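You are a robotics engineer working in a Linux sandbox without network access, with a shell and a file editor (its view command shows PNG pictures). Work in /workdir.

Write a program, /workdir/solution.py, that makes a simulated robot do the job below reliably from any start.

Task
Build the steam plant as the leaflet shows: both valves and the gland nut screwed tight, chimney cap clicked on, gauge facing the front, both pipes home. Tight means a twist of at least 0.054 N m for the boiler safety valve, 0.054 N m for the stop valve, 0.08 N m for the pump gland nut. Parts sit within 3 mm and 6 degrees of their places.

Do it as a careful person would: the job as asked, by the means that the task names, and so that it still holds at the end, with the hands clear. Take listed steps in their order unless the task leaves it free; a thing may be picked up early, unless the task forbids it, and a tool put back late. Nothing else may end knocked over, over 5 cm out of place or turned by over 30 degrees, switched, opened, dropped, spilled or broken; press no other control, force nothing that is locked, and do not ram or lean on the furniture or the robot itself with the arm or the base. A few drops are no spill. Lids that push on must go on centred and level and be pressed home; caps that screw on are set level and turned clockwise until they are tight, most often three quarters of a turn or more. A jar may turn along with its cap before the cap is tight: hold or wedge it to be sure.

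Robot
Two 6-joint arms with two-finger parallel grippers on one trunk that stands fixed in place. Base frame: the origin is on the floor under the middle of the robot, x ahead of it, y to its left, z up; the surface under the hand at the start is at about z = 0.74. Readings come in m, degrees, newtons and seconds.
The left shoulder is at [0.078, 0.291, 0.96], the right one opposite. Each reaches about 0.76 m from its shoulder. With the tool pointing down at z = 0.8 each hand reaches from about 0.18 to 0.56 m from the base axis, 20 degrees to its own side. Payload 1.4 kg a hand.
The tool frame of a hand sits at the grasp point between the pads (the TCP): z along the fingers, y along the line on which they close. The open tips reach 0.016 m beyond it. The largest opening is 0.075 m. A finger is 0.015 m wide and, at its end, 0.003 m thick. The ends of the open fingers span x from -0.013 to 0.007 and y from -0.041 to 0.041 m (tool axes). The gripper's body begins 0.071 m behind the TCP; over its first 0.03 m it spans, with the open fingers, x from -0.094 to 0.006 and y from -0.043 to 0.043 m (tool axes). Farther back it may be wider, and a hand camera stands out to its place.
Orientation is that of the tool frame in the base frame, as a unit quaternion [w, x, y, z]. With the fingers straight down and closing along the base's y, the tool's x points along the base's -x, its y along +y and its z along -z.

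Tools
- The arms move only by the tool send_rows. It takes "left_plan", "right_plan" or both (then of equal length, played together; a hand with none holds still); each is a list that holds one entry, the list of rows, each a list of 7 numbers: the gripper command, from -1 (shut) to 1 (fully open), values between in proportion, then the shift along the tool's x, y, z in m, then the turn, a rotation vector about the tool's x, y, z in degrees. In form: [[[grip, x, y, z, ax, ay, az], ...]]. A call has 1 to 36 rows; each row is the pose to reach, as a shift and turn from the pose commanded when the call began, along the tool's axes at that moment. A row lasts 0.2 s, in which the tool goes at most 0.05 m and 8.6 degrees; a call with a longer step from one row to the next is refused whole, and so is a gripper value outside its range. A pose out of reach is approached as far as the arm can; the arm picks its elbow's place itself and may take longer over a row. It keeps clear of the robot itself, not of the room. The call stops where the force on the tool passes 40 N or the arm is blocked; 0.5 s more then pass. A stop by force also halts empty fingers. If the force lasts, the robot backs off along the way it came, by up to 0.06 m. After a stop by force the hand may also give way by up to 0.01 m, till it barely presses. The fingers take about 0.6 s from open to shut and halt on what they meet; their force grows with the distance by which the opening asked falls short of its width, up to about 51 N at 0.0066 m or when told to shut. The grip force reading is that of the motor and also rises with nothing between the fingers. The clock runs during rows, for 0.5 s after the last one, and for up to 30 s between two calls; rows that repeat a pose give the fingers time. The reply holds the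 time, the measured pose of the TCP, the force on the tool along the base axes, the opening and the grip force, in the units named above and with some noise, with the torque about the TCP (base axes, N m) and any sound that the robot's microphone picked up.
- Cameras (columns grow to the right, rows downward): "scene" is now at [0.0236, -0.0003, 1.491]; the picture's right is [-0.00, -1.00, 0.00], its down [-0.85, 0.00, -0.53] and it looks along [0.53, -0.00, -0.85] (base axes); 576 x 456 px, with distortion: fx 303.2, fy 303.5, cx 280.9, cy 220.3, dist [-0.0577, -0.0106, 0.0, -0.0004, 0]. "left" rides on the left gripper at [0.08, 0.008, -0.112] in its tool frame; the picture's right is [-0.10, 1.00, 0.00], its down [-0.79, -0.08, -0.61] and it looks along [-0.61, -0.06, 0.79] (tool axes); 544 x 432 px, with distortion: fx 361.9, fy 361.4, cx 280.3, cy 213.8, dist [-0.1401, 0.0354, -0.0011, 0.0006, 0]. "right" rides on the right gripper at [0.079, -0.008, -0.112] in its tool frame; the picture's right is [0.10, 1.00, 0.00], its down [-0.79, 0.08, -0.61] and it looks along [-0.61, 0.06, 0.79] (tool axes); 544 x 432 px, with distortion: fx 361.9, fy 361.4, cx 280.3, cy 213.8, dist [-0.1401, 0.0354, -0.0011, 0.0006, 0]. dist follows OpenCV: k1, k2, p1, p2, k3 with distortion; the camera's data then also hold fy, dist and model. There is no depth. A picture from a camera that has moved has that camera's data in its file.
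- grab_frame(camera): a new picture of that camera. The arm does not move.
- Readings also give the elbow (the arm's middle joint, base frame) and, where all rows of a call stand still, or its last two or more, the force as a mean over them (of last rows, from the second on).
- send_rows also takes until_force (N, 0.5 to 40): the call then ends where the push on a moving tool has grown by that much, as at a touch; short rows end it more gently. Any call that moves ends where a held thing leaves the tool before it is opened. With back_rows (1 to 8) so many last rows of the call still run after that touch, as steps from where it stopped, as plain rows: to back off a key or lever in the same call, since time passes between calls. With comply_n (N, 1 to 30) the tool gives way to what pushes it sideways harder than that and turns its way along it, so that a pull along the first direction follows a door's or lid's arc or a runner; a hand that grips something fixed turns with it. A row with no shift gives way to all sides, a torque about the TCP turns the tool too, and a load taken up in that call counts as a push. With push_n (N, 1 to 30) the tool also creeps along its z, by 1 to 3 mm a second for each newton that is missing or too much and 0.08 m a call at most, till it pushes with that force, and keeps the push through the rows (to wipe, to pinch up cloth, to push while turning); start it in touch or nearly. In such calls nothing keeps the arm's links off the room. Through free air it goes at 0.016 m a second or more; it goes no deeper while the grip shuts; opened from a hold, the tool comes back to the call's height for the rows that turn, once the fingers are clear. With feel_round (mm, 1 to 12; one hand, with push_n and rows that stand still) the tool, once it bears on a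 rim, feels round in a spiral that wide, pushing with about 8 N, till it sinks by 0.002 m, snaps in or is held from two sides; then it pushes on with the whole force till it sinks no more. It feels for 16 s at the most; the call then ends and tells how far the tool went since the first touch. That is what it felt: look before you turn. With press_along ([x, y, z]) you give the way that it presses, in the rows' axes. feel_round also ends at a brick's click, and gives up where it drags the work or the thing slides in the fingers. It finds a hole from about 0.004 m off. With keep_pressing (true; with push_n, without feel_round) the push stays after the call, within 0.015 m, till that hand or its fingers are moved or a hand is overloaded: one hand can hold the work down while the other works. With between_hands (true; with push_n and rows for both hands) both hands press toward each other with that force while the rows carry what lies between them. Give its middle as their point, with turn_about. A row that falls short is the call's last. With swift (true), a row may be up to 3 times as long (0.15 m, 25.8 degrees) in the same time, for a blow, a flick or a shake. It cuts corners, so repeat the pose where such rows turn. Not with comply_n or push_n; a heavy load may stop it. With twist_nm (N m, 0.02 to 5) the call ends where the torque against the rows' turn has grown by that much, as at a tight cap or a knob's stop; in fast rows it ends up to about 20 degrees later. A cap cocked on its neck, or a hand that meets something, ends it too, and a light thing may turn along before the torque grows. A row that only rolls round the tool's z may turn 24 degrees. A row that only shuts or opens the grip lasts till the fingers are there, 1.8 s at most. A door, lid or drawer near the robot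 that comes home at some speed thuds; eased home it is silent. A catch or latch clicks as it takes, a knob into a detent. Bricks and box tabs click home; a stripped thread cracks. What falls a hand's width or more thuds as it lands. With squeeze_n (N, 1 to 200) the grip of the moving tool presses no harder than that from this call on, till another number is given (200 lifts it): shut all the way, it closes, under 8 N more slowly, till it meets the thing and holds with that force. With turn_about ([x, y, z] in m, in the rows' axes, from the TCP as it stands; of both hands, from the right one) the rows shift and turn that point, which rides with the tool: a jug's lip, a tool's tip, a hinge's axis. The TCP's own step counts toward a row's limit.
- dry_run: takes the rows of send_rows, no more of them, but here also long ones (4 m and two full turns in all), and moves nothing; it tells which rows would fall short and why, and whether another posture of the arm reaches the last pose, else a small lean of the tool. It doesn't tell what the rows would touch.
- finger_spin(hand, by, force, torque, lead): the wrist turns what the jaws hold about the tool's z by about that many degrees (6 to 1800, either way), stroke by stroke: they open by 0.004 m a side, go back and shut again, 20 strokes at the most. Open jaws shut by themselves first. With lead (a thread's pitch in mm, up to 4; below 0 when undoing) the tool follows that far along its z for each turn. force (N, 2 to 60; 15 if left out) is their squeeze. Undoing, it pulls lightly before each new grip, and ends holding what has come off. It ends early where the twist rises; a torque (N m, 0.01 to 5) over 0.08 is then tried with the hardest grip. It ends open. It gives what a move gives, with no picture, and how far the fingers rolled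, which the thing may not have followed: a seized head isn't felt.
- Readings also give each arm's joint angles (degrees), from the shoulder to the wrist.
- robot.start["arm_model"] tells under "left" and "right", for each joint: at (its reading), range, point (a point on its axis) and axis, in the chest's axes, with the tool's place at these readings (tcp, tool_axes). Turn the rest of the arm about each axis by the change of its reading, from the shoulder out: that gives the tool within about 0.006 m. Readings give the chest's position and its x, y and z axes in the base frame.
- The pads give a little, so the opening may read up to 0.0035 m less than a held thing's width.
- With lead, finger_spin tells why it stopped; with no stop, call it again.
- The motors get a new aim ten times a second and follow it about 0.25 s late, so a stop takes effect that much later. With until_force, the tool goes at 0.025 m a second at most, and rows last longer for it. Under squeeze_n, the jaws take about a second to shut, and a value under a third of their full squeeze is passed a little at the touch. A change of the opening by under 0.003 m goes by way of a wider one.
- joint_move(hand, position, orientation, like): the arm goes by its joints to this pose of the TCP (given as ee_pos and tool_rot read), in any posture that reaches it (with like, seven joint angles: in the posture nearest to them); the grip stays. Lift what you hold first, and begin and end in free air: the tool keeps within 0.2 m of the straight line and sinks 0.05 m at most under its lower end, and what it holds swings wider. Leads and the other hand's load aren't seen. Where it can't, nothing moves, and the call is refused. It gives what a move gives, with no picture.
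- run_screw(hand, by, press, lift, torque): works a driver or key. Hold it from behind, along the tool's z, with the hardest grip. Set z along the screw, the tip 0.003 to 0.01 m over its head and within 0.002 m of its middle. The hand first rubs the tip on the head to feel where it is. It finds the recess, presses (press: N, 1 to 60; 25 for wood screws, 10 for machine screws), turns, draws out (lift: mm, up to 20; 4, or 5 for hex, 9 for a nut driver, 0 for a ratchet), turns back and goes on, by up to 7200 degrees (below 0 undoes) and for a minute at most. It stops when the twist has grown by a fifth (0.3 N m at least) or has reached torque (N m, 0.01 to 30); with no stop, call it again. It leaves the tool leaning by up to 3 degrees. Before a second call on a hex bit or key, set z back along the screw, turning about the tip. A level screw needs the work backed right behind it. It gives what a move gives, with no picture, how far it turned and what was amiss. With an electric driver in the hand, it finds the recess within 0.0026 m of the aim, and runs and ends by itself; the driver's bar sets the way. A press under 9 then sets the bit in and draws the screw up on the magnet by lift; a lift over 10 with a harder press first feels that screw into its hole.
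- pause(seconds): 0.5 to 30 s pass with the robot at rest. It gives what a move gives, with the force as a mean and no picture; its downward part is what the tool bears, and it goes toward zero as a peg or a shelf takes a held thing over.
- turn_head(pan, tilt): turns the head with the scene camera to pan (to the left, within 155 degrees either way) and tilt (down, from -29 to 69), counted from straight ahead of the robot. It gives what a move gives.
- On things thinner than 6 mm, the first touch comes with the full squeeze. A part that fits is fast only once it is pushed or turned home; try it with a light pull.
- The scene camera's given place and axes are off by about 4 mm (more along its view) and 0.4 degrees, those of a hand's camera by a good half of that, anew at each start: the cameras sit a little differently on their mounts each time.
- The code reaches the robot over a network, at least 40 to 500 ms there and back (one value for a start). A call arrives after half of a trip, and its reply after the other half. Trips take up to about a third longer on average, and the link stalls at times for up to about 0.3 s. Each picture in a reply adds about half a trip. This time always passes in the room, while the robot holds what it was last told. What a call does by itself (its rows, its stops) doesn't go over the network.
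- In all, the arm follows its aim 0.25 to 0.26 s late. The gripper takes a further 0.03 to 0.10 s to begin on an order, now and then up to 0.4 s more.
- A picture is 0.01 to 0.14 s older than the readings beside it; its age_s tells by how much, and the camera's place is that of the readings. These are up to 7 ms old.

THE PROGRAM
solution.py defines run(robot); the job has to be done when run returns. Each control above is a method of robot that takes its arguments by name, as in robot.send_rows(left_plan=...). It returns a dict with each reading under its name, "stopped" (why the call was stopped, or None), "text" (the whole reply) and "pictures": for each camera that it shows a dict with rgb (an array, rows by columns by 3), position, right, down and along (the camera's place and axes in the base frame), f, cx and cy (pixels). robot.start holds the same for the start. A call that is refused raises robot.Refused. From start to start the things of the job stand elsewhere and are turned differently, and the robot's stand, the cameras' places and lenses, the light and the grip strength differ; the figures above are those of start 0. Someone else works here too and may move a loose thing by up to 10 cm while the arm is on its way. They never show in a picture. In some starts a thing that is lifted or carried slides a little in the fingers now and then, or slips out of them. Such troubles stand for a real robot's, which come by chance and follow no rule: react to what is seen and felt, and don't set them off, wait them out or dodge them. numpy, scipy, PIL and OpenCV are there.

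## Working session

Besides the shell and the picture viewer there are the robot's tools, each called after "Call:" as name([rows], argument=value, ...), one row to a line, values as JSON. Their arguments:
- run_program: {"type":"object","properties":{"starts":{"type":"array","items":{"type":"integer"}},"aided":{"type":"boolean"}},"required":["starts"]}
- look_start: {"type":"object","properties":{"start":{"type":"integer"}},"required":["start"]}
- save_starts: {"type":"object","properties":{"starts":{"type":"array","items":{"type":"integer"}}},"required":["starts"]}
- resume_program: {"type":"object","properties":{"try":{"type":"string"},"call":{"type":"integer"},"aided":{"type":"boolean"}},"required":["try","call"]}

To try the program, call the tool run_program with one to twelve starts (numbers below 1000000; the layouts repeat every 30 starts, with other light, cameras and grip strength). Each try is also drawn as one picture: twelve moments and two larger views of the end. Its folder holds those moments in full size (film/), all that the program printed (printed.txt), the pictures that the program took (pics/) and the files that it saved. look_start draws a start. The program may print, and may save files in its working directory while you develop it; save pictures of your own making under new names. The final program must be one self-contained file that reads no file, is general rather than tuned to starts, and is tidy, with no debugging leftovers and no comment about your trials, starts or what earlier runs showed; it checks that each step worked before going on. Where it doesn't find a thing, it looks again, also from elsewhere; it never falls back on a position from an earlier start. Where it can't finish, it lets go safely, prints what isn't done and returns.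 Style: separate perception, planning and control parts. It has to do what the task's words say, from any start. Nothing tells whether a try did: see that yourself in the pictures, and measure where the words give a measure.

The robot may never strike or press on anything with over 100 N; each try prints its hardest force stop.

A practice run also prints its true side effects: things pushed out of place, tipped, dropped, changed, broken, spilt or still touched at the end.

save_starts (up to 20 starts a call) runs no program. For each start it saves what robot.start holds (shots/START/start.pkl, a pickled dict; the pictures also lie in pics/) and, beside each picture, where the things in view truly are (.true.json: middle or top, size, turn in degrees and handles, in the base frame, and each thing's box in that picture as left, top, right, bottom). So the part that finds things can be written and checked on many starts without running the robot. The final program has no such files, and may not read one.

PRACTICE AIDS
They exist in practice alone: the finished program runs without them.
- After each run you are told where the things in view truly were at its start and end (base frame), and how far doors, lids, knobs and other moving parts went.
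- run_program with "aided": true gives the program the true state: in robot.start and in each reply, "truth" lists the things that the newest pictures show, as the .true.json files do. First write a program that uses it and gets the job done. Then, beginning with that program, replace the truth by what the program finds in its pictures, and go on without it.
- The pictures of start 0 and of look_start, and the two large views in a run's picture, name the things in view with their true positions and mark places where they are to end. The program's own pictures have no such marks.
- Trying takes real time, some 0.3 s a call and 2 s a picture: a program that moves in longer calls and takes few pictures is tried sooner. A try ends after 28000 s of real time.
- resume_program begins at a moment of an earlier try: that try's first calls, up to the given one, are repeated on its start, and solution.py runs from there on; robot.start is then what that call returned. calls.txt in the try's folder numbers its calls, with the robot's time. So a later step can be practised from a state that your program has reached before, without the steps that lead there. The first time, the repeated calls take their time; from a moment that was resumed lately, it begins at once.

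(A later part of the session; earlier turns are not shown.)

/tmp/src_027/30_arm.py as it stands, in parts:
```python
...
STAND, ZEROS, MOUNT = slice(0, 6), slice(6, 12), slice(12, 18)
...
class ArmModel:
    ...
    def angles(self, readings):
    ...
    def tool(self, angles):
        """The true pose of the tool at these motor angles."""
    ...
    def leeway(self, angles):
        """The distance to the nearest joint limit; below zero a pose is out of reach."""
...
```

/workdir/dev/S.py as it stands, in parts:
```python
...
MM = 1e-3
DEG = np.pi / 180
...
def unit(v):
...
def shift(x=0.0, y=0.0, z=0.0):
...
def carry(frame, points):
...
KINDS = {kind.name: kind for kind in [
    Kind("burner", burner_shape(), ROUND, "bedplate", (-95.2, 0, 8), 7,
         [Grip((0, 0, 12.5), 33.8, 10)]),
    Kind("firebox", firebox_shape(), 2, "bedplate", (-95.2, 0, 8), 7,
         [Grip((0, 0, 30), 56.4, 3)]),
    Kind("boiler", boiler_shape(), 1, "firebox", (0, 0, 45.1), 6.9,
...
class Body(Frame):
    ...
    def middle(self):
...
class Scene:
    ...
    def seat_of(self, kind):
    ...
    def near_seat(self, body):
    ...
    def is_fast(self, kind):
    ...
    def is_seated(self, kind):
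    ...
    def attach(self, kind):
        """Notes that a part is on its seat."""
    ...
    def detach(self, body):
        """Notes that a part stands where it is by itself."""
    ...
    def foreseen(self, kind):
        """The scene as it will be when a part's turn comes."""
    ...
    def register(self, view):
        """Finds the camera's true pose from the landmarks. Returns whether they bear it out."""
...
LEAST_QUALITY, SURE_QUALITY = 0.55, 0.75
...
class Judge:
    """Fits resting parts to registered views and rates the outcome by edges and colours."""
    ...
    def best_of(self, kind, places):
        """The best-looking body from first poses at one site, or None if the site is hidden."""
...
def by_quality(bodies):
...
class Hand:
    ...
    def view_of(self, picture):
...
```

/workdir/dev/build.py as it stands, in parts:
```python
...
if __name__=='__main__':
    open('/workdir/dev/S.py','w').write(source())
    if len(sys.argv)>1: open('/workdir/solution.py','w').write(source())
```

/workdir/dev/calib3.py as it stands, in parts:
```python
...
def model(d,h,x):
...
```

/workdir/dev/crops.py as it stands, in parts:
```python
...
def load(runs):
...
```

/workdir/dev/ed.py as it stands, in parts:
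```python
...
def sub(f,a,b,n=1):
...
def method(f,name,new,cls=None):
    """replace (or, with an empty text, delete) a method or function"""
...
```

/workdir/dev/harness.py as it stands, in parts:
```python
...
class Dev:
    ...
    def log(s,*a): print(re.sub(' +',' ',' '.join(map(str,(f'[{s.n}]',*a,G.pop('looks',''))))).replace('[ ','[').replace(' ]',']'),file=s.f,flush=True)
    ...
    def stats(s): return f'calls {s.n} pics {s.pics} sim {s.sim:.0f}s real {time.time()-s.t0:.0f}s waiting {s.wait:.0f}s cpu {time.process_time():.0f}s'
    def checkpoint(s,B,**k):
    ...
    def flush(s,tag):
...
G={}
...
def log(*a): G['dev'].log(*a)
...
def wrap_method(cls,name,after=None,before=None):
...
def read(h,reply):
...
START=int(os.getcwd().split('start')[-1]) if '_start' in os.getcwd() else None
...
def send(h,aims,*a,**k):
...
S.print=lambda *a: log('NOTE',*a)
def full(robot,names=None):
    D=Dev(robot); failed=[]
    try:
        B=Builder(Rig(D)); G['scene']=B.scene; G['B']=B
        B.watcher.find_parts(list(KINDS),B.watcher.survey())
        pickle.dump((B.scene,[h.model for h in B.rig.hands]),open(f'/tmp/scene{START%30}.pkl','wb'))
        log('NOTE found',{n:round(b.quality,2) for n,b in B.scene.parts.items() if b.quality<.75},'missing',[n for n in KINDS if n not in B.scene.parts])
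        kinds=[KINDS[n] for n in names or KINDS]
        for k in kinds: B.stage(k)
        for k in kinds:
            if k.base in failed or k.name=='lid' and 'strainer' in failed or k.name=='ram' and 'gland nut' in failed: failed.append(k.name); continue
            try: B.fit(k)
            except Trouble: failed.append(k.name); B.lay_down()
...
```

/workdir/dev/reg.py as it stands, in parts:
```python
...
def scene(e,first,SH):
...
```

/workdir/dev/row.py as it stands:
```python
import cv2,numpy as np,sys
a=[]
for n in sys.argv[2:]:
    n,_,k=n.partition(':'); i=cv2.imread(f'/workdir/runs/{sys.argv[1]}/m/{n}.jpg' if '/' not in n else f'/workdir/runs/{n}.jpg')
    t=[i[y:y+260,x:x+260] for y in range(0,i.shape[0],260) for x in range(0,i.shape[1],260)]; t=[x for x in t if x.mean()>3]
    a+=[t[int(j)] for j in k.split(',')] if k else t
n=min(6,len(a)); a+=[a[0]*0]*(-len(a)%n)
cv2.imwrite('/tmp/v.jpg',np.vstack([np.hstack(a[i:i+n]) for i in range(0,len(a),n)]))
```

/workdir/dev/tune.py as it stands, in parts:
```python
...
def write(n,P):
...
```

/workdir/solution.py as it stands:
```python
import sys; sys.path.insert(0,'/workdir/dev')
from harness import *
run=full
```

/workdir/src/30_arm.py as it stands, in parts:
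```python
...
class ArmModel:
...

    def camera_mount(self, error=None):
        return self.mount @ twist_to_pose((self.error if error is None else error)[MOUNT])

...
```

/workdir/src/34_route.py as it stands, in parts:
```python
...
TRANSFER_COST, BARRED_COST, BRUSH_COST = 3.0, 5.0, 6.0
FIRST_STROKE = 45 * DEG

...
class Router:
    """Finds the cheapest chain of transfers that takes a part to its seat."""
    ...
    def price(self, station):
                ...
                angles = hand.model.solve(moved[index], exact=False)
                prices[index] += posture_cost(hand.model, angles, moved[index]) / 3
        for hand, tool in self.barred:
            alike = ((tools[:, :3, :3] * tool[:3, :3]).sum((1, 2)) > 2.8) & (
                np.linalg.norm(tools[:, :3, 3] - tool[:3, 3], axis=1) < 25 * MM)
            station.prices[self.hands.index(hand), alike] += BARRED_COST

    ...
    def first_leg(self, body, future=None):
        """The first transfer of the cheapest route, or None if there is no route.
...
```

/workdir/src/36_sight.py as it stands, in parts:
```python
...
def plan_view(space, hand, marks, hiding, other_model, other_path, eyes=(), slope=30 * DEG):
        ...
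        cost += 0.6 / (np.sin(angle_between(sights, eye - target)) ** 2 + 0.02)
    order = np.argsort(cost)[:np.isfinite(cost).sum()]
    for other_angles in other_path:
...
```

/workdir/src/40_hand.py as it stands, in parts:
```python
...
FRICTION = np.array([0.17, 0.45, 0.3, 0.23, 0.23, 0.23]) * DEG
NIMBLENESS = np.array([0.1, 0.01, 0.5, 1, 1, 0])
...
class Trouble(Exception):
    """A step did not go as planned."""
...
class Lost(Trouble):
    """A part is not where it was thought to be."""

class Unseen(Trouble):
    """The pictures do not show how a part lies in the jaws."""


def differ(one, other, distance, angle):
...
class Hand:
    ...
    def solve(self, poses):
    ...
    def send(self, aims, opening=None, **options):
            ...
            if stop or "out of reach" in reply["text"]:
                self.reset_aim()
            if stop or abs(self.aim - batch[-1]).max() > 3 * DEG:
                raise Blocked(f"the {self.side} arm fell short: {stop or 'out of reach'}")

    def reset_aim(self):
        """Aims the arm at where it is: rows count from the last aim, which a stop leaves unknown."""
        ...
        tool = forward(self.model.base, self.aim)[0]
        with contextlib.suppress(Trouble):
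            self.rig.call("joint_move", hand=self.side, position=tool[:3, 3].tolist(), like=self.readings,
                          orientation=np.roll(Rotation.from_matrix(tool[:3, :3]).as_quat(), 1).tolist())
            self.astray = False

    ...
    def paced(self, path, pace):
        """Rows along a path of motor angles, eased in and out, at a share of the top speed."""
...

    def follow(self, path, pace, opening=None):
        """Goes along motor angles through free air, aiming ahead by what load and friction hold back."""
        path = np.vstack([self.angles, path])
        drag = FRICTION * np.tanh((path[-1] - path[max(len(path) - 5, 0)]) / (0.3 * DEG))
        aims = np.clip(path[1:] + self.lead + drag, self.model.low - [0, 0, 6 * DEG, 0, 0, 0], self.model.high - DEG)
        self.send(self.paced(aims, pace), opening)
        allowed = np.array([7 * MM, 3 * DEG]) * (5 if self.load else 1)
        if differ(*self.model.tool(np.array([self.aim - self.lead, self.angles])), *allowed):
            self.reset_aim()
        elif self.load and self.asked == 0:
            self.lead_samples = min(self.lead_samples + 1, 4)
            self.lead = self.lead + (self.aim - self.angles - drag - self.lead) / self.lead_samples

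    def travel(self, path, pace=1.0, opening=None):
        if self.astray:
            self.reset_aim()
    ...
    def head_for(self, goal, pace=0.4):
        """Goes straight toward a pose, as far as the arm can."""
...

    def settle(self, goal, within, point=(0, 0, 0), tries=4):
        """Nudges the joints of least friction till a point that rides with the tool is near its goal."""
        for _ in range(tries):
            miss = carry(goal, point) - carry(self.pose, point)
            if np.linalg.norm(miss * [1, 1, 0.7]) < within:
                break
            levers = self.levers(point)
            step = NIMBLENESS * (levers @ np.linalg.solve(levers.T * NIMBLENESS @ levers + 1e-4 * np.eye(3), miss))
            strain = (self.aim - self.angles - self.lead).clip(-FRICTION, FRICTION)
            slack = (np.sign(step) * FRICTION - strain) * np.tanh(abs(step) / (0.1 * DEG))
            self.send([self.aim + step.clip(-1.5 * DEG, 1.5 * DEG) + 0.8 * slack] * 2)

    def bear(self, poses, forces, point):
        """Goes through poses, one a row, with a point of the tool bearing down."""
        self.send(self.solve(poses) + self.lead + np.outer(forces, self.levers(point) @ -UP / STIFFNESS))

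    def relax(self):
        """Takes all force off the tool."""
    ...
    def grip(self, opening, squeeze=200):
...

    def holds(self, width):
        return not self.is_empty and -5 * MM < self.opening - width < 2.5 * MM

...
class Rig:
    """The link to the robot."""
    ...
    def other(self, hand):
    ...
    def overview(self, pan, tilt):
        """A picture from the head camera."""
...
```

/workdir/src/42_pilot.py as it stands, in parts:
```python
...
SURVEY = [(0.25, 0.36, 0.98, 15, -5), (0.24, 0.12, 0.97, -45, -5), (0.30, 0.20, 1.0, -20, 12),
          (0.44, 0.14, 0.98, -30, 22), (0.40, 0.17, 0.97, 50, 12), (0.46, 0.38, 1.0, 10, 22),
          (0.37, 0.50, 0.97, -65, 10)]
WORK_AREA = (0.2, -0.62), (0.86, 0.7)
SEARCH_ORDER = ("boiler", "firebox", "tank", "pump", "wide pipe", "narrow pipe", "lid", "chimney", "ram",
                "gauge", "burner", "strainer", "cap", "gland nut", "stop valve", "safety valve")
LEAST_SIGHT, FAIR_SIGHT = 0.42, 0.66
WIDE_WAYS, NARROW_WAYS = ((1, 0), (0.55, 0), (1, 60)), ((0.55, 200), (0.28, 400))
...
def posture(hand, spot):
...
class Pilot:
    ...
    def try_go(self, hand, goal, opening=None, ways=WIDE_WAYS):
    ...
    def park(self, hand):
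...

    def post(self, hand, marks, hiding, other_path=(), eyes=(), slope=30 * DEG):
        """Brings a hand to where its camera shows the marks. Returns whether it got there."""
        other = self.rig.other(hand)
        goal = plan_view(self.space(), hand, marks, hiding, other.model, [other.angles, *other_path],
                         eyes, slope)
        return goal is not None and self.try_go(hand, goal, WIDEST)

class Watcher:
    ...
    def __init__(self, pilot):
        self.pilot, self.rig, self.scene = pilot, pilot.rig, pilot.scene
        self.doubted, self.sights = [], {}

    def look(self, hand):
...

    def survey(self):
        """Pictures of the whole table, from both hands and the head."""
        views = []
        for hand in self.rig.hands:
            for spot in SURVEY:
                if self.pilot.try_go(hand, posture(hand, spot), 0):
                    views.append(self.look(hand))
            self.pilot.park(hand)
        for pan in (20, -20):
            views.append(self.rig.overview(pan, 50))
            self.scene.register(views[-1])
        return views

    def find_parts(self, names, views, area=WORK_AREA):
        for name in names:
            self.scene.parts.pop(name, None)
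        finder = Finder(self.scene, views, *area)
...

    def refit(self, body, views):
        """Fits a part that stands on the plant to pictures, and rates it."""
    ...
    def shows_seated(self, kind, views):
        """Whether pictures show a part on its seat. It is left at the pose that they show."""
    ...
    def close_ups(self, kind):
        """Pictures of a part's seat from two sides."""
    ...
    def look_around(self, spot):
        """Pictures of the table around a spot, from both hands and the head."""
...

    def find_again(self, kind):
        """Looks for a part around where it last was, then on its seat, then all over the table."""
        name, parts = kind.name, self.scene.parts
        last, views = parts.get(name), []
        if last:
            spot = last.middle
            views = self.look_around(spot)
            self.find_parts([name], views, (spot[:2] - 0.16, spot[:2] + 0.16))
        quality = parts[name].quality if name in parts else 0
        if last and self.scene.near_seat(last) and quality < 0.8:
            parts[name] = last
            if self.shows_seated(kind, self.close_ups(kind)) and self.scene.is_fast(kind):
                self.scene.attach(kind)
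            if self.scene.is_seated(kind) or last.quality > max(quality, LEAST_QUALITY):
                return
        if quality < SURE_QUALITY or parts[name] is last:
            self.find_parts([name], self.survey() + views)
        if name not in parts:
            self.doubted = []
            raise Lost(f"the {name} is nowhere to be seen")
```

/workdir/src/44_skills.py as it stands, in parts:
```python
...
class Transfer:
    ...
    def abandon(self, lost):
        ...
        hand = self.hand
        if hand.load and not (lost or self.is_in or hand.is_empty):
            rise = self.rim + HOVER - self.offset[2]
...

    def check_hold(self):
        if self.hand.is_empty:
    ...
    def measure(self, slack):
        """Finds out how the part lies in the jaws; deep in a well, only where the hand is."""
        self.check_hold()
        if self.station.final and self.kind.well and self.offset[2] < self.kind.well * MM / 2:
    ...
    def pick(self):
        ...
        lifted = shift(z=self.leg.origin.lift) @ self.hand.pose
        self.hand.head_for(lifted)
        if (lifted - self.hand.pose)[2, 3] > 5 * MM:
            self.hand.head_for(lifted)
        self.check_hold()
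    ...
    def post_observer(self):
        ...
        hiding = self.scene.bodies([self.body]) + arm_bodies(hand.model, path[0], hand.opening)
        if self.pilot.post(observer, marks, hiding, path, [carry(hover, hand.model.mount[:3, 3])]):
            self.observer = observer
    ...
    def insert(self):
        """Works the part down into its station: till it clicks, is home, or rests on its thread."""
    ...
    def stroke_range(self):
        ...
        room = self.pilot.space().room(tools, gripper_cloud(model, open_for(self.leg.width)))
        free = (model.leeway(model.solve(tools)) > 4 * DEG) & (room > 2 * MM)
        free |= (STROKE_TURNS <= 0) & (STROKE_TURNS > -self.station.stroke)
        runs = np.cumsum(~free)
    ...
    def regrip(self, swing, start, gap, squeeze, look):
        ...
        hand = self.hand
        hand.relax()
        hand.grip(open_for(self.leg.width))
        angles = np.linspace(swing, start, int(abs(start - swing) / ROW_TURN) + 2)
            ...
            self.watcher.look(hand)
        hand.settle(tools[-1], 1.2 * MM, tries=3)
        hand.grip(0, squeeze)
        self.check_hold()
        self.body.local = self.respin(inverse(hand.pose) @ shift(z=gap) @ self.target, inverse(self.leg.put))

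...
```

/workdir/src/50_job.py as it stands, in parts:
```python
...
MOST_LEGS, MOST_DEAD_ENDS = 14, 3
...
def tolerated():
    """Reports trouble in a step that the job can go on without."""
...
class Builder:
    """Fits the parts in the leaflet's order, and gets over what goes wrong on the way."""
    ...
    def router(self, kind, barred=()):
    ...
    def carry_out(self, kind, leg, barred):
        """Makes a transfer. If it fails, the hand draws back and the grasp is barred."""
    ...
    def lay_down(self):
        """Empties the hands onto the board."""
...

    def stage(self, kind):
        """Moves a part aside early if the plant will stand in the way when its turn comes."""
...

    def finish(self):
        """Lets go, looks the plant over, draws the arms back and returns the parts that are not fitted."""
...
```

```bash
cd /workdir; python3 dev/row.py 028_start22 522_gauge:0,1,2,3,6,7; cat src/20_fit.py
```

```text
# =============================================================================
# Perception: fitting poses to picture edges
# =============================================================================

def information(position, angle):
    """Inverse covariance of a pose from standard deviations, single or by axis."""
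    spread = np.r_[np.broadcast_to(position, 3), np.broadcast_to(angle, 3)]
    return np.diag(spread ** -2.0)


class Frame:
    """A pose relative to a parent frame. With a prior it is free to move in a fit."""

    def __init__(self, local, parent=None):
        self.local, self.parent = np.array(local), parent
        self.prior = self.info = None

    @property
    def world(self):
        return self.local if self.parent is None else self.parent.world @ self.local

    def chain(self):
        return [self] + (self.parent.chain() if self.parent else [])

    def loosen(self, info, prior=None):
        self.prior, self.info = (self.local.copy() if prior is None else prior), info
        return self

    def loosen_about(self, point, info):
        """Frees the frame with a prior on its motion at a point, all in the parent's axes."""
        rot = self.local[:3, :3]
        motion = np.kron(np.eye(2), rot)
        motion[:3, 3:] = cross(np.eye(3), point - self.local[:3, 3]).T @ rot
        return self.loosen(motion.T @ info @ motion)


class Body(Frame):
    def __init__(self, name, shape, local, parent=None):
        super().__init__(local, parent)
        self.name, self.shape = name, shape

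    @property
    def middle(self):
        return carry(self.world, self.shape.middle)


class Camera(Frame):
    """A lens with its pose (x right, y down, z along the view) and the robot's parts before it."""

    def __init__(self, picture, local, parent=None):
        super().__init__(local, parent)
        self.size = np.array(picture["rgb"].shape[1::-1])
        self.focal = np.array([picture["f"], picture.get("fy", picture["f"])])
        self.centre = np.array([picture["cx"], picture["cy"]])
        self.lens = np.array(picture.get("dist", np.zeros(5)), float)
        self.screens = []

    def pixels(self, points):
        """Picture positions of points given in the camera's frame."""
        flat = points[..., :2] / np.maximum(points[..., 2:], 1e-3)
        x, y = flat[..., 0], flat[..., 1]
        k1, k2, p1, p2, _ = self.lens
        r2 = np.minimum(x * x + y * y, 2.0)
        gain = 1 + r2 * (k1 + k2 * r2)
        bent = np.stack([x * gain + 2 * p1 * x * y + p2 * (r2 + 2 * x * x),
                         y * gain + 2 * p2 * x * y + p1 * (r2 + 2 * y * y)], -1)
        return bent * self.focal + self.centre

    def project(self, points):
        return self.pixels(carry(inverse(self.world), points))

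    def rays(self, pixels):
        matrix = np.array([[self.focal[0], 0, self.centre[0]], [0, self.focal[1], self.centre[1]],
                           [0, 0, 1]])
        flat = cv2.undistortPoints(np.float64(pixels).reshape(-1, 1, 2), matrix, self.lens)[:, 0]
        return unit(np.c_[flat, np.ones(len(flat))]) @ self.world[:3, :3].T

    def on_level(self, pixels, height):
        eye, rays = self.world[:3, 3], self.rays(pixels)
        return eye + rays * ((height - eye[2]) / np.minimum(rays[:, 2], -1e-3))[:, None]

    def contains(self, pixels, margin=3):
        return ((pixels > margin) & (pixels < self.size - 1 - margin)).all(-1)

    def may_show(self, body):
        middle = carry(inverse(self.world), body.middle)
        near = body.shape.radius / np.linalg.norm(middle)
        return near > 0.5 or middle[2] > 0 and self.contains(self.pixels(middle), -near * self.focal[0])

    def sees(self, points, bodies):
        """Which world points are in the picture and hidden by none of the bodies."""
        local = carry(inverse(self.world), points)
        seen = (local[:, 2] > 0.03) & self.contains(self.pixels(local))
        for body in list(bodies) + self.screens:
            if not seen.any():
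                break
            to_body = inverse(body.world)
            index = np.flatnonzero(seen)
            seen[index] = ~body.shape.hides(carry(to_body, points[index]),
                                            carry(to_body, self.world[:3, 3]))
        return seen


class View(Camera):
    """A camera with the picture that it took."""

    def __init__(self, picture, local, parent=None):
        super().__init__(picture, local, parent)
        self.image = cv2.GaussianBlur(np.uint8(picture["rgb"]), (0, 0), 0.6)
        self.grain = abs(np.diff(np.float32(self.image[::3]), axis=1)).clip(max=4).mean() + 0.3
        self.learn = lambda before, correction, after: None
        self.forget()

    def forget(self):
        """Drops the maps derived from the picture, which take much memory."""
        self._edge_maps = {}

    def sample(self, pixels):
        grid = np.float32(pixels).reshape(-1, pixels.shape[-2], 2)
        values = cv2.remap(self.image, grid, None, cv2.INTER_LINEAR, borderMode=cv2.BORDER_REPLICATE)
        return np.float32(values).reshape(pixels.shape[:-1] + (3,))

    def edge_maps(self, blur):
        """For each of a few directions, how near a picture edge across that direction lies."""
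        if blur not in self._edge_maps:
            colour = self.image @ COLOUR_AXES
            dx, dy = (cv2.Sobel(colour, cv2.CV_32F, *d) / 8 for d in ((1, 0), (0, 1)))
            xx, yy, xy = dot(dx, dx), dot(dy, dy), dot(dx, dy)
            angle, size = 0.5 * np.arctan2(2 * xy, xx - yy), np.sqrt(xx + yy)
            ratio = size / (2.0 * self.grain + 0.035 * colour[..., 0])
            crest = (size / (cv2.dilate(size, np.ones((3, 3))) + 1e-6)) ** 4
            strength = crest * ratio ** 3 / (1 + ratio ** 3)
            maps = []
            for direction in np.arange(DIRECTIONS) * np.pi / DIRECTIONS:
                layer = np.float32(strength * np.cos(angle - direction) ** 10)
                near = np.minimum(cv2.GaussianBlur(layer, (0, 0), blur) * 1.6 * blur, 1)
                maps.append(near - 0.6 * cv2.blur(near, (int(8 * blur) + 1,) * 2))
            self._edge_maps[blur] = np.pad(np.float32(maps), [(0, 0)] + [(MAP_MARGIN,) * 2] * 2)
        return self._edge_maps[blur]


COLOUR_AXES = np.float32([[0.33, 0.34, 0.33], [0.9, -0.9, 0], [0.4, 0.4, -0.8]]).T
PROFILE_STEP = 0.5
DIRECTIONS = 8
MAP_MARGIN = 80


class Outline:
    """The visible edges of one body in one view, and their matches in the picture."""

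    def __init__(self, view, body, others=(), spacing=2.0):
        self.view, self.body = view, body
        world = body.world
        eye = carry(inverse(world), view.world[:3, 3])
        points, tangent, normal, weight, rim = body.shape.outline(eye)
        index = np.flatnonzero(weight > 0)
        cell = np.c_[view.project(carry(world, points[index])) // spacing,
                     np.linalg.norm(points[index] - eye, axis=1) // (4 * MM)].astype(np.int64)
        order = np.argsort(-weight[index], kind="stable")
        keys = (cell @ [1 << 40, 1 << 20, 1])[order]
        index = index[order[np.unique(keys, return_index=True)[1]]]
        probes = points[index] + 0.25 * MM * normal[index] + MM * unit(eye - points[index])
        self.index = index[view.sees(carry(world, probes), {body, *others})]
        self.points, self.tangent = points[self.index], tangent[self.index]
        self.normal, self.weight, self.rim = normal[self.index], weight[self.index], rim[self.index]

    def __len__(self):
        return len(self.points)

    def place(self):
        """Projects the edges: their pixels and the directions across them, outward."""
        to_camera = inverse(self.view.world) @ self.body.world
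        self.camera_points = carry(to_camera, self.points)
        self.pixels = self.view.pixels(self.camera_points)
        along, out = (self.view.pixels(self.camera_points + 1e-4 * v @ to_camera[:3, :3].T)
                      - self.pixels for v in (self.tangent, self.normal))
        self.along = unit(along)
        self.across = self.along[:, ::-1] * [1, -1]
        self.across *= np.where(dot(self.across, out) < 0, -1, 1)[:, None]

    def search(self, reach):
        """Finds the edges in the picture within reach of each model edge, with their strength."""
        self.place()
        steps = np.arange(-reach - 2, reach + 2.01, PROFILE_STEP)
        line = self.pixels[:, None] + self.across[:, None] * steps[:, None]
        colour = sum(self.view.sample(line + side * self.along[:, None]) for side in (-1, 0, 1)) / 3
        colour = colour @ COLOUR_AXES
        change = np.linalg.norm(colour[:, 3:] - colour[:, :-3], axis=2) / 1.5
        light = (colour[:, 3:, 0] + colour[:, :-3, 0]) / 2
        left, mid, right = change[:, :-2], change[:, 1:-1], change[:, 2:]
        peak = (mid > left) & (mid >= right)
        centre = (steps[3:] + steps[:-3])[1:-1] / 2
        self.offsets = centre + PROFILE_STEP * 0.5 * (left - right) / np.minimum(
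            left - 2 * mid + right, -1e-6) * peak
        ratio = mid / (2.0 * self.view.grain + 0.035 * light[:, 1:-1])
        self.strength = peak * ratio ** 3 / (1 + ratio ** 3) * (1 + 0.25 * np.log1p(ratio))
        self.anchor, self.direction = self.pixels, self.across

    def match(self, spread):
        """Soft assignment: the miss of each edge in pixels, and how much it counts."""
        self.place()
        miss = self.offsets - dot(self.pixels - self.anchor, self.direction)[:, None]
        chance = self.strength * np.exp(-0.5 * (miss / spread) ** 2)
        total = chance.sum(1) + 1e-9
        mean = (chance * miss).sum(1) / total
        scatter = np.maximum((chance * miss ** 2).sum(1) / total - mean ** 2, 0)
        return mean, self.weight * total / (total + 0.2) / (1 + 2 * scatter / spread ** 2)

    def gradient(self):
        """How each edge's pixel offset changes as its point moves in the world."""
        point = self.camera_points
        flat = point[:, :2] / point[:, 2:]
        r2 = dot(flat, flat)[:, None]
        k1, k2 = self.view.lens[:2]
        across = self.direction * self.view.focal
        across = (across * (1 + r2 * (k1 + k2 * r2))
                  + 2 * (k1 + 2 * k2 * r2) * flat * dot(flat, across)[:, None])
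        return (np.c_[across, -dot(across, flat)] / point[:, 2:]) @ self.view.world[:3, :3].T

    def slide(self, reach, blur):
        """Summed edge evidence for every shift of the whole outline by up to reach pixels."""
        self.place()
        maps, side = self.view.edge_maps(blur), 2 * reach + 1
        bins = np.round(np.arctan2(self.across[:, 1], self.across[:, 0]) / np.pi * DIRECTIONS)
        corners = np.round(self.pixels.clip(0, self.view.size - 1)).astype(int) + MAP_MARGIN - reach
        score = np.zeros((side, side), np.float32)
        for (u, v), layer, weight in zip(corners, bins.astype(int) % DIRECTIONS, self.weight):
            score += maps[layer, v:v + side, u:u + side] * np.float32(weight)
        return score

    def support(self, spread=0.9):
        """The share of the edges that the picture bears out."""
        if len(self) < 5:
            return 0.0
        self.search(2)
        found = np.minimum(self.strength, 1) * np.exp(-0.5 * (self.offsets / spread) ** 2)
        return float(np.average(found.max(1), weights=self.weight ** 2))


EDGE_NOISE = 1.2


def normal_equations(outlines, free, spread):
    count = 6 * len(free)
    matrix, vector = np.zeros((count, count)), np.zeros(count)
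    for outline in outlines:
        miss, weight = outline.match(spread)
        gradient, world = outline.gradient(), carry(outline.body.world, outline.points)
        jacobian = np.zeros((len(miss), count))
        moved, watching = outline.body.chain(), outline.view.chain()
        for i, frame in enumerate(free):
            sign = (frame in moved) - (frame in watching)
            if sign:
                place = frame.world
                local = gradient @ place[:3, :3]
                jacobian[:, 6 * i:6 * i + 6] = sign * np.c_[
                    local, cross(carry(inverse(place), world), local)]
        weighted = jacobian.T * (weight / (EDGE_NOISE ** 2 + spread ** 2))
        matrix += weighted @ jacobian
        vector += weighted @ miss
    for i, frame in enumerate(free):
        block = slice(6 * i, 6 * i + 6)
        matrix[block, block] += frame.info
        vector[block] -= frame.info @ twist_between(frame.prior, frame.local)
    return matrix, vector


def fit(pairs, free, others=(), spreads=(4, 2, 1, 0.7), rounds=4):
    """Moves the free frames till the bodies' edges meet the pictures' edges.

    Returns the outlines by (view, body) and each free frame's covariance."""
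    matrix, outlines = np.eye(6 * len(free)), {}
    for stage, spread in enumerate(spreads):
        if stage in (0, len(spreads) - 2):
            outlines = {pair: Outline(*pair, others) for pair in pairs}
        seen = [outline for outline in outlines.values() if len(outline) > 4]
        for outline in seen:
            outline.search(np.ceil(2.5 * spread + 1))
        for _ in range(rounds):
            matrix, vector = normal_equations(seen, free, spread)
            step = np.linalg.solve(matrix, vector).reshape(-1, 6)
            for frame, twist in zip(free, step):
                frame.local = frame.local @ twist_to_pose(1.3 * twist)
    covariance = np.linalg.inv(matrix)
    return outlines, [covariance[6 * i:6 * i + 6, 6 * i:6 * i + 6] for i in range(len(free))]


def best_shift(score):
    row, column = np.unravel_index(score.argmax(), score.shape)
    return np.array([column, row]) - len(score) // 2
```

View /tmp/v.jpg

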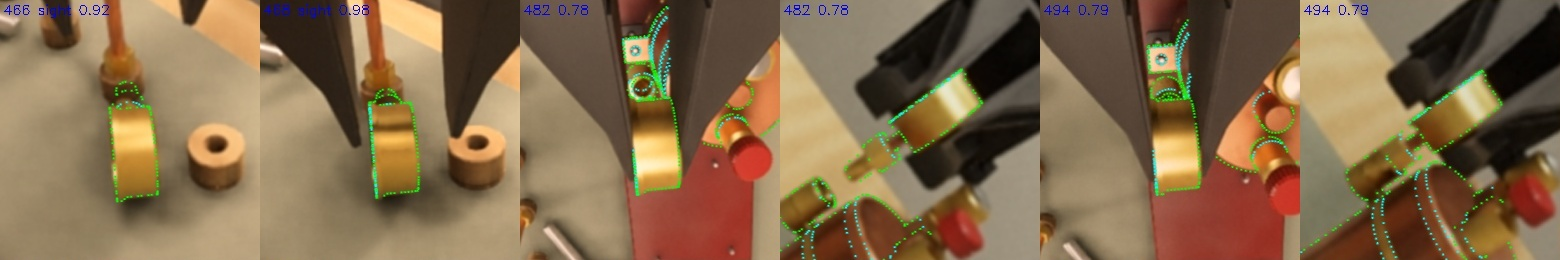

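```bash
cd /workdir; rm -rf /tmp/src_028; cp -r src /tmp/src_028; cat > /tmp/e1.py <<'E'
import sys; sys.path.insert(0,'/workdir/dev')
from ed import *
# ---- hand
sub('40_hand.py','''class Unseen(Trouble):''','''class Dropped(Lost):
    """A part has fallen from the jaws."""


class Unseen(Trouble):''')
sub('40_hand.py','''                self.reset_aim()
            if stop or abs(''','''                self.reset_aim()
            self.check_hold("left the tool" in reply["text"])
            if stop or abs(''')
sub('40_hand.py','''    def reset_aim(self):''','''    def check_hold(self, has_left=False):
        if self.is_laden and (has_left or self.is_empty):
            body, self.load, self.lead = self.load, None, np.zeros(6)
            body.local, body.parent = body.world, None
            raise Dropped(f"the {body.name} has left the jaws")

    def lags(self, distance, angle):
        return differ(*self.model.tool(np.array([self.aim - self.lead, self.angles])), distance, angle)

    def reset_aim(self):''')
method('40_hand.py','follow','''
    def follow(self, path, pace, opening=None):
        """Goes along motor angles through free air, aiming ahead by what load and friction hold back."""
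        path = np.vstack([self.angles, path])
        drag = FRICTION * np.tanh((path[-1] - path[max(len(path) - 5, 0)]) / (0.3 * DEG))
        aims = np.clip(path[1:] + self.lead + drag, self.model.low - [0, 0, 6 * DEG, 0, 0, 0], self.model.high - DEG)
        self.send(self.paced(aims, pace), opening)
        if not self.is_laden and self.lags(5.5 * MM, 2 * DEG):
            self.send([self.aim] * 2)
        if self.lags(*np.array([7 * MM, 3 * DEG]) * (5 if self.load else 1)):
            self.reset_aim()
        elif self.is_laden:
            self.lead_samples = min(self.lead_samples + 1, 4)
            self.lead = self.lead + (self.aim - self.angles - drag - self.lead) / self.lead_samples
''')
method('40_hand.py','settle','''
    def settle(self, goal, within, point=(0, 0, 0), tries=4):
        """Nudges the joints of least friction till a point that rides with the tool is near its goal.

        Returns how far off it stays."""
        gain, last = 1.0, np.zeros(3)
        for attempt in range(tries + 1):
            miss = carry(goal, point) - carry(self.pose, point)
            if np.linalg.norm(miss * [1, 1, 0.7]) < within or attempt == tries:
                return np.linalg.norm(miss)
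            gain, last = gain * (0.7 if miss @ last < 0 else 1), miss
            levers = self.levers(point)
            step = NIMBLENESS * (levers @ np.linalg.solve(levers.T * NIMBLENESS @ levers + 1e-4 * np.eye(3), miss))
            strain = (self.aim - self.angles - self.lead).clip(-FRICTION, FRICTION)
            slack = (np.sign(step) * FRICTION - strain) * np.tanh(abs(step) / (0.1 * DEG))
            self.send([self.aim + gain * (step.clip(-1.5 * DEG, 1.5 * DEG) + 0.8 * slack)] * 2)
''')
sub('40_hand.py','''    def holds(self, width):''','''    @property
    def is_laden(self):
        return self.load is not None and self.asked == 0

    def holds(self, width):''')
# ---- arm
sub('30_arm.py','''    def camera_mount(''','''    def elbow_leeway(self, angles):
        return angles[..., 2] - self.low[2] + self.error[ZEROS][2]

    def camera_mount(''')
# ---- route
sub('34_route.py','''moved[index]) / 3
''','''moved[index]) / 3
                if station.stroke:
                    prices[index] += (1 - hand.model.elbow_leeway(angles) / STEADY_ELBOW).clip(0) ** 2
''')
sub('34_route.py','FIRST_STROKE = 45 * DEG','FIRST_STROKE, STEADY_ELBOW = 45 * DEG, 22 * DEG')
# ---- sight
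sub('36_sight.py','''eyes=(), slope=30 * DEG):
    """Motor angles for a hand to see the marks from, across the other eyes' sight, or None."""''','''eyes, slope, along):
    """Motor angles for a hand to see the marks from, or None.

    It looks across the other eyes' sight, and in part along a direction if one is given."""''')
sub('36_sight.py','''    order = np.argsort(cost)''','''    if along is not None:
        cost += 2 * (1 - abs(unit(sights) @ along) / 0.55).clip(0)
    order = np.argsort(cost)''')
sub('42_pilot.py','slope=30 * DEG):','slope=30 * DEG, along=None):')
sub('42_pilot.py','''[other.angles, *other_path],
                         eyes, slope)''','''[other.angles, *other_path], eyes, slope, along)''')
# ---- watcher
sub('42_pilot.py','self.doubted, self.sights = [], {}','self.doubted, self.sights, self.surveys = [], {}, 0')
method('42_pilot.py','survey','''
    def survey(self):
        """Pictures of the whole table, from both hands and the head; each time from a little elsewhere."""
        views, change = [], np.array(SURVEY_CHANGES[self.surveys % len(SURVEY_CHANGES)])
        self.surveys += 1
        for hand in self.rig.hands:
            for spot in SURVEY:
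                goal = posture(hand, spot + change)
                if hand.model.leeway(goal) > 0 and self.pilot.try_go(hand, goal, 0):
                    views.append(self.look(hand))
            self.pilot.park(hand)
        for pan in (20, -20):
            views.append(self.rig.overview(pan, 50))
            self.scene.register(views[-1])
        return views
''')
sub('42_pilot.py','WORK_AREA =','SURVEY_CHANGES = [(0, 0, 0, 0, 0), (0, 0.04, 0.02, -10, 6), (0.01, -0.04, 0, 10, 8)]\nWORK_AREA =')
sub('42_pilot.py','''    def refit(self, body, views):''','''    def take_stock(self):
        """Surveys the table, and searches for the loose parts that are not surely where they were."""
        views, parts = self.survey(), self.scene.parts
        loose = [body for body in parts.values() if body.parent is None and not self.scene.near_seat(body)]
        judge = loose and Judge(self.scene, views)
        rated = by_quality(judge.best_of(KINDS[body.name], [body.local]) for body in loose)
        parts.update((body.name, body) for body in rated)
        unsure = {body.name: body for body in rated if body.quality < SURE_QUALITY}
        self.find_parts([name for name in KINDS if name in unsure or name not in parts], views)
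        parts.update((name, by_quality([body, parts.get(name)])[0]) for name, body in unsure.items())

    def refit(self, body, views):''')
method('42_pilot.py','find_again','''
    def find_again(self, kind):
        """Looks for a part around where it last was, then on its seat, then all over the table."""
        name, parts = kind.name, self.scene.parts
        last, views, found, is_home = parts.get(name), [], [], False

        def search(area):
            self.find_parts([name], views, area)
            return by_quality(found + [parts.pop(name, None)])

        if last:
            views = self.look_around(last.middle)
            found = search((last.middle[:2] - 0.16, last.middle[:2] + 0.16))
        if last and self.scene.near_seat(last) and not (found and found[0].quality > 0.8):
            parts[name] = last
            is_home = self.shows_seated(kind, self.close_ups(kind))
            if is_home or last.quality > LEAST_QUALITY:
                last.quality += COLOUR_CREDIT
                found = by_quality(found + [last])
        if not found or found[0].quality < SURE_QUALITY:
            if found:
                parts[name] = found[0]
            views += self.survey()
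            found = search(WORK_AREA)
        if not found:
            self.doubted = []
            raise Lost(f"the {name} is nowhere to be seen")
        parts[name] = found[0]
        if found[0] is last and is_home and self.scene.is_fast(kind):
            self.scene.attach(kind)
''')
sub('42_pilot.py','LEAST_SIGHT, FAIR_SIGHT = 0.42, 0.66','LEAST_SIGHT, FAIR_SIGHT, COLOUR_CREDIT = 0.42, 0.66, 0.15')
# ---- skills
method('44_skills.py','check_hold','')
s=open('/workdir/src/44_skills.py').read()
s=s.replace('''            self.hand.head_for(lifted)
        self.check_hold()
''','''            self.hand.head_for(lifted)
''').replace('''        hand.grip(0, squeeze)
        self.check_hold()
''','''        hand.grip(0, squeeze)
''').replace('self.check_hold()','self.hand.check_hold()').replace("(lost or self.is_in or hand.is_empty)","(lost or self.is_in)")
open('/workdir/src/44_skills.py','w').write(s)
sub('44_skills.py','''        hand.relax()
        self.scene.detach(body)''','''        with contextlib.suppress(Trouble):
            hand.relax()
        self.scene.detach(body)''')
sub('44_skills.py','''[carry(hover, hand.model.mount[:3, 3])]):''','''[carry(hover, hand.model.mount[:3, 3])],
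                           along=hover[:3, 1]):''')
sub('44_skills.py','''        free = (model.leeway(model.solve(tools)) > 4 * DEG) & (room > 2 * MM)
''','''        angles = model.solve(tools)
        free = (model.leeway(angles) > 4 * DEG) & (model.elbow_leeway(angles) > 0.7 * STEADY_ELBOW) & (room > 2 * MM)
''')
sub('44_skills.py','''        hand.settle(tools[-1], 1.2 * MM, tries=3)
''','''        if hand.settle(tools[-1], 1.2 * MM, tries=5) > 4 * MM:
            raise Trouble(f"the jaws do not get back to the {self.body.name}")
''')
# ---- job
s=open('/workdir/src/50_job.py').read()
i,j=s.index('    def stage(self'),s.index('    def finish(self')
s=s[:i]+'''    def early_leg(self, kind, barred):
        """A transfer that moves a part aside now, if the plant will stand in the way when its turn comes."""
        self.lay_down()
        body, future = self.scene.parts[kind.name], self.scene.foreseen(kind)
        late = Router(future, self.rig.hands, kind).first_leg(future.parts[kind.name])
        if late and late.cost < 3 * TRANSFER_COST or self.scene.near_seat(body):
            return None
        early = self.router(kind, barred).first_leg(body, future)
        return early if early and (not late or early.cost < late.cost - 1.5) else None

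    def next_leg(self, kind, barred):
        """The next transfer on a part's way to its seat."""
        leg = self.router(kind, barred).first_leg(self.scene.parts[kind.name])
        if leg is None:
            raise Lost(f"there is no way to take the {kind.name} to its seat")
        return leg

    def work_on(self, kind, choose):
        """Makes the transfers that are chosen for a part, and finds it again when it is lost."""
        barred, dead_ends, lost, dropped = [], 0, kind.name not in self.scene.parts, False
        for _ in range(MOST_LEGS):
            leg = None
            try:
                if lost:
                    self.lay_down()
                    self.watcher.find_again(kind)
                if dropped:
                    self.prepare()
                lost = dropped = False
                leg = not self.scene.is_seated(kind) and choose(kind, barred)
                if not leg:
                    return
                self.carry_out(kind, leg, barred)
            except Trouble as trouble:
                print(f"trouble: {trouble}")
                lost, dropped = lost or isinstance(trouble, (Lost, Unseen)), dropped or isinstance(trouble, Dropped)
                dead_ends += leg is None
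            if dead_ends == MOST_DEAD_ENDS:
                return

    def prepare(self):
        """Finds the loose parts, and moves aside those that could not be reached later."""
        self.watcher.take_stock()
        for kind in KINDS.values():
            self.work_on(kind, self.early_leg)
            self.lay_down()

    def fit(self, kind):
        self.work_on(kind, self.next_leg)
        if not self.scene.is_seated(kind):
            raise Trouble(f"the {kind.name} could not be fitted")

    def build(self):
        self.prepare()
        for kind in KINDS.values():
            self.fit(kind)

'''+s[j:]
open('/workdir/src/50_job.py','w').write(s)
# ---- harness
sub('/workdir/dev/harness.py',open('/workdir/dev/harness.py').read().split('def full(')[1],'''robot):
    D=Dev(robot); B=None
    try:
        B=Builder(Rig(D)); G['scene']=B.scene; G['B']=B
        with tolerated(): B.build()
        missing=B.finish()
    except Exception: log(traceback.format_exc()); print(traceback.format_exc()[-400:]); missing='CRASH'
    D.flush('last'); D.checkpoint(B); pickle.dump(G.get('raw'),open('raw.pkl','wb')); log('NOTE failed',missing,D.stats()); print('failed',missing,D.stats())
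def _stock(W,r):
    if W.surveys==1: pickle.dump((W.scene,[h.model for h in W.rig.hands]),open(f'/tmp/scene{START%30}.pkl','wb'))
    log('NOTE found',{n:round(b.quality,2) for n,b in W.scene.parts.items() if b.quality<.75 and not b.parent},'missing',[n for n in KINDS if n not in W.scene.parts])
wrap_method(Watcher,'take_stock',_stock)
''')
E
python3 /tmp/e1.py && python3 dev/build.py && dev/py strokes.py r; cat dev/routes.py
```

```text
8_start1 safet l 70@-15 range [ 56. -72.] elbow ends/max [-24. -20.] 30.0 ok [ 56. -72.]
8_start1 stop  l 40@-15 range [ 32. -56.] elbow ends/max [-38. -37.] -17.0 ok [ 32. -56.]
8_start1 gland r 30@45 range [ 16. -56.] elbow ends/max [-40. -43.] -30.0 ok [ 16. -56.]
8_start2 safet l 50@0 range [ 64. -88.] elbow ends/max [-33. -25.] 26.0 ok [ 64. -88.]
8_start2 stop  l 20@0 range [ 48. -88.] elbow ends/max [-42. -44.] -25.0 ok [ 48. -88.]
8_start2 gland l 20@15 range [ 16. -64.] elbow ends/max [-41. -29.] -27.0 ok [ 16. -64.]
_start20 safet l 40@-0 range [  0. -40.] elbow ends/max [-43. -41.] -36.0 ok [  0. -40.]
_start20 stop  l 50@-16 range [ 24. -40.] elbow ends/max [-36. -35.] -21.0 ok [ 24. -40.]
_start20 gland r 40@45 range [ 16. -56.] elbow ends/max [-44. -44.] -27.0 ok [ 16. -56.]
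_start22 safet l 20@-0 range [ 24. -48.] elbow ends/max [-44. -44.] -37.0 ok [ 24. -48.]
_start22 stop  l 30@-1 range [ 40. -72.] elbow ends/max [-43. -43.] -19.0 ok [ 40. -72.]
_start22 stop  l 30@-1 range [ 40. -72.] elbow ends/max [-43. -43.] -19.0 ok [ 40. -72.]
_start22 gland l 30@30 range [  0. -80.] elbow ends/max [-42. -23.] -19.0 ok [  0. -80.]
_start22 gland r 40@60 range [  0. -56.] elbow ends/max [-38. -44.] -31.0 ok [  0. -56.]
_start23 safet l 20@-30 range [ 80. -64.] elbow ends/max [-43. -45.] -25.0 ok [ 80. -64.]
_start23 stop  l 20@-16 range [ 40. -56.] elbow ends/max [-42. -41.] -32.0 ok [ 40. -56.]
_start23 stop  l 40@-16 range [ 64. -80.] elbow ends/max [-40. -38.] 6.0 ok [ 64. -80.]
_start23 gland r 30@45 range [ 40. -64.] elbow ends/max [-41. -44.] -21.0 ok [ 40. -64.]
_start24 safet l 50@0 range [ 64. -96.] elbow ends/max [-16. -16.] 37.0 ok [ 64. -96.]
_start24 stop  l 20@-1 range [ 72. -96.] elbow ends/max [-28. -22.] -7.0 ok [ 72. -96.]
_start24 gland l 10@-0 range [ 56. -48.] elbow ends/max [-29. -28.] -28.0 ok [ 56. -48.]
_start25 safet l 50@0 range [ 72. -88.] elbow ends/max [-14. -13.] 38.0 ok [ 72. -88.]
_start25 stop  l 10@-0 range [ 96. -96.] elbow ends/max [-22. -21.] -21.0 ok [ 96. -96.]
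_start25 stop  l 40@-0 range [ 72. -96.] elbow ends/max [-20. -19.] 24.0 ok [ 72. -96.]
_start25 stop  l 40@14 range [ 56. -96.] elbow ends/max [-20.  -5.] 24.0 ok [ 56. -96.]
_start25 gland l 10@0 range [ 56. -48.] elbow ends/max [-21. -20.] -20.0 ok [ 56. -48.]
_start26 safet l 20@-31 range [ 96. -64.] elbow ends/max [-41. -40.] -19.0 ok [ 96. -64.]
_start26 stop  l 20@-1 range [ 48. -88.] elbow ends/max [-41. -43.] -25.0 ok [ 48. -88.]
_start26 stop  l 20@-1 range [ 48. -88.] elbow ends/max [-41. -43.] -25.0 ok [ 48. -88.]
_start26 gland l 20@15 range [ 24. -64.] elbow ends/max [-45. -28.] -26.0 ok [ 24. -64.]
_start27 safet l 10@-32 range [ 96. -88.] elbow ends/max [-16. -17.] -16.0 ok [ 96. -88.]
_start27 stop  l 10@-1 range [ 96. -96.] elbow ends/max [-20. -20.] -19.0 ok [ 96. -96.]
_start27 gland l 10@-0 range [ 56. -48.] elbow ends/max [-18. -17.] -17.0 ok [ 56. -48.]
_start28 safet l 10@-16 range [ 96. -96.] elbow ends/max [-19. -19.] -18.0 ok [ 96. -96.]
_start28 stop  l 10@-1 range [ 96. -96.] elbow ends/max [-21. -20.] -20.0 ok [ 96. -96.]
_start28 gland l 10@-0 range [ 56. -48.] elbow ends/max [-14. -14.] -14.0 ok [ 56. -48.]
8_start6 safet l 20@-29 range [ 72. -56.] elbow ends/max [-41. -42.] -26.0 ok [ 72. -56.]
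8_start6 stop  l 20@-16 range [ 40. -56.] elbow ends/max [-45. -44.] -34.0 ok [ 40. -56.]
8_start6 gland r 30@45 range [ 24. -48.] elbow ends/max [-39. -39.] -28.0 ok [ 24. -48.]
8_start8 safet l 10@-15 range [ 96. -96.] elbow ends/max [-30. -30.] -29.0 ok [ 96. -96.]
8_start8 stop  l 10@14 range [ 88. -96.] elbow ends/max [-33. -32.] -31.0 ok [ 88. -96.]
8_start8 gland l 10@-0 range [ 56. -48.] elbow ends/max [-24. -23.] -23.0 ok [ 56. -48.]
8_start8 gland l 20@-0 range [ 88. -48.] elbow ends/max [-31.  -7.] -5.0 ok [ 88. -48.]
from det import *
from types import SimpleNamespace as NS
def desc(T): z=T[:3,2]; return f"{np.arccos(-z[2])/DEG:.0f}@{heading(z)/DEG:.0f}"
_c=Router.cheapest
def ch(R,st,*a): r=_c(R,st,*a); R.last=(*r,st); return r
Router.cheapest=ch
def load_scene(s):
    sc,ms=pickle.load(open(f'/tmp/scene{s}.pkl','rb'))
    sc.seated=[]
    for n,b in sc.parts.items(): b.shape=KINDS[n].shape
    return sc,[NS(model=m,load=None) for m in ms]
if __name__=='__main__':
  for s in sys.argv[1:]:
    sc,hands=load_scene(s); t0=time.time(); out=f'{s} bed {sc.bedplate.world[:2,3]}:'
    for k in KINDS.values():
        fu=sc.foreseen(k); b=sc.parts[k.name]
        late=Router(fu,hands,k).first_leg(fu.parts[k.name])
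        if not late or late.cost>9:
            leg=Router(sc,hands,k).first_leg(b,fu)
            if leg and (not late or leg.cost<late.cost-1.5): b.local=leg.station.place; out+=f' STAGE {k.name} {leg.cost:.0f}<{late.cost if late else 99:.0f}'
    for k in KINDS.values():
        b=sc.parts[k.name]; o=f' | {k.name}'
        for i in range(5):
            R=Router(sc,hands,k); leg=R.first_leg(b)
            if i==0: c=R.last[0]
            if leg is None: o+=' NONE'+str([np.isfinite(x.prices).sum(1).tolist() for x in R.last[2][:4]]); break
            o+=f" {R.last[0]:.0f}{'LR'[leg.hand is hands[1]]}"+(f"{desc(leg.station.place@leg.put)}" if leg.station.final else 'h' if leg.station.entry else 's'); b.local=leg.station.place
            if leg.station.final: break
        if c>11 or k.well: out+=o
        sc.attach(k)
    print(out,f'{time.time()-t0:.0f}s',flush=True)
```

```bash
cd /workdir; head -12 runs/028_start28/calls.txt | cut -c1-200; cat dev/py; cat > dev/t_find.py <<'E'
from views import *
import re,time
def views_all(run,ck,upto,since=0):
    """registered hand views of a run between two call numbers"""
    B,k=pickle.load(open(f'/workdir/runs/{run}/m/ck{ck}.pkl','rb')); raw=pickle.load(open(f'/workdir/runs/{run}/raw.pkl','rb'))
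    grabs=[int(l.split()[0].strip(':.')) for l in open(f'/workdir/runs/{run}/calls.txt') if 'grab_frame' in l]
    files=sorted((f for f in glob.glob(f'/workdir/runs/{run}/pics/*.png') if '/000_' not in f),key=lambda f:int(f.split('/')[-1].split('_')[0]))
    out=[]
    for n,f in zip(grabs,files):
        side=f.split('_')[-1][:-4]
        if not since<=n<=upto or side=='scene': continue
        for h in B.rig.hands:
            r=[r for r in raw if r[0]<=n and r[1]==h.side][-1]; h.angles=r[8]; h.frame.local=h.model.tool(h.angles); h.opening=0.0
        h=B.rig.hands[side=='right']; pic=dict(h.optics); pic['rgb']=cv2.imread(f)[...,::-1].copy()
        v=h.view_of(pic); B.scene.register(v); out.append(v)
    return B,out
if __name__=='__main__':
    B,vs=views_all('028_start28',38,38); W=B.watcher; W.surveys=0
    for c in SURVEY_CHANGES: print([round(h.model.leeway(posture(h,s+np.array(c)))/DEG) for h in B.rig.hands for s in SURVEY])
    W.survey=lambda: list(vs); W.look_around=lambda s: vs[:5]; W.close_ups=lambda k: vs[2:4]
    P=B.scene.parts; old={n:b.middle for n,b in P.items()}
    P['cap'].local=shift(.05,0,0)@P['cap'].local; P['chimney'].local=shift(0,.012,0)@P['chimney'].local; del P['lid']
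    t=time.time(); W.take_stock(); print(time.time()-t,{n:(round(b.quality,2),round(np.linalg.norm(b.middle-old[n])*1e3)) for n,b in P.items()})
    P['burner'].local=B.scene.seat_of(KINDS['burner']); W.find_again(KINDS['burner']); print(P['burner'].middle-old['burner'],P['burner'].quality,B.scene.seated)
    W.find_again(KINDS['strainer']); print(P['strainer'].middle-old['strainer'],P['strainer'].quality)
    for k in KINDS.values():
        l=B.early_leg(k,[]); print(k.name,l and l.cost,end='; ')
E
dev/py t_find.py
```

```text
1 2.5 s send_rows
2 6.2 s send_rows
3 7.7 s turn_head
4 8.0 s grab_frame
5 10.5 s send_rows
6 10.7 s grab_frame
7 13.8 s send_rows
8 14.1 s grab_frame
9 16.4 s send_rows
10 16.7 s grab_frame
11 18.8 s send_rows
12 19.1 s grab_frame
#!/bin/bash
cd /workdir/dev; PYTHONPATH=/workdir/dev:$PYTHONPATH exec python3 "$@"
[6, 7, 17, 28, 12, 25, 7, 7, 8, 17, 29, 13, 25, 6]
[6, 9, 17, 32, 15, 27, -8, 7, 9, 18, 32, 17, 27, -9]
[12, 14, 24, 39, 5, 35, 11, 13, 15, 25, 40, 7, 36, 11]
7.647152900695801 {'boiler': (np.float64(1.03), 0), 'firebox': (np.float64(1.1), 0), 'tank': (np.float64(1.11), 0), 'pump': (np.float64(1.05), 0), 'wide pipe': (np.float64(1.09), 0), 'narrow pipe': (np.float64(1.1), 0), 'chimney': (np.float64(1.19), 0), 'ram': (np.float64(1.06), 0), 'gauge': (np.float64(1.08), 0), 'burner': (np.float64(1.12), 0), 'strainer': (np.float64(0.77), 5), 'gland nut': (np.float64(1.21), 0), 'stop valve': (np.float64(1.18), 0), 'safety valve': (np.float64(0.85), 1), 'lid': (np.float64(1.06), 0), 'cap': (np.float64(0.97), 0)}
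[ 0. -0. -0.] 1.125352280500249 []
[0. 0. 0.] 0.7550009025044455
burner None; firebox None; boiler None; safety valve None; stop valve None; gauge None; chimney None; cap None; tank None; pump None; strainer 9.806370637874265; gland nut None; lid None; ram None; wide pipe None; narrow pipe None; 
```

```bash
cd /workdir; cp dev/stub.txt solution.py
```

```text
(no output)
```

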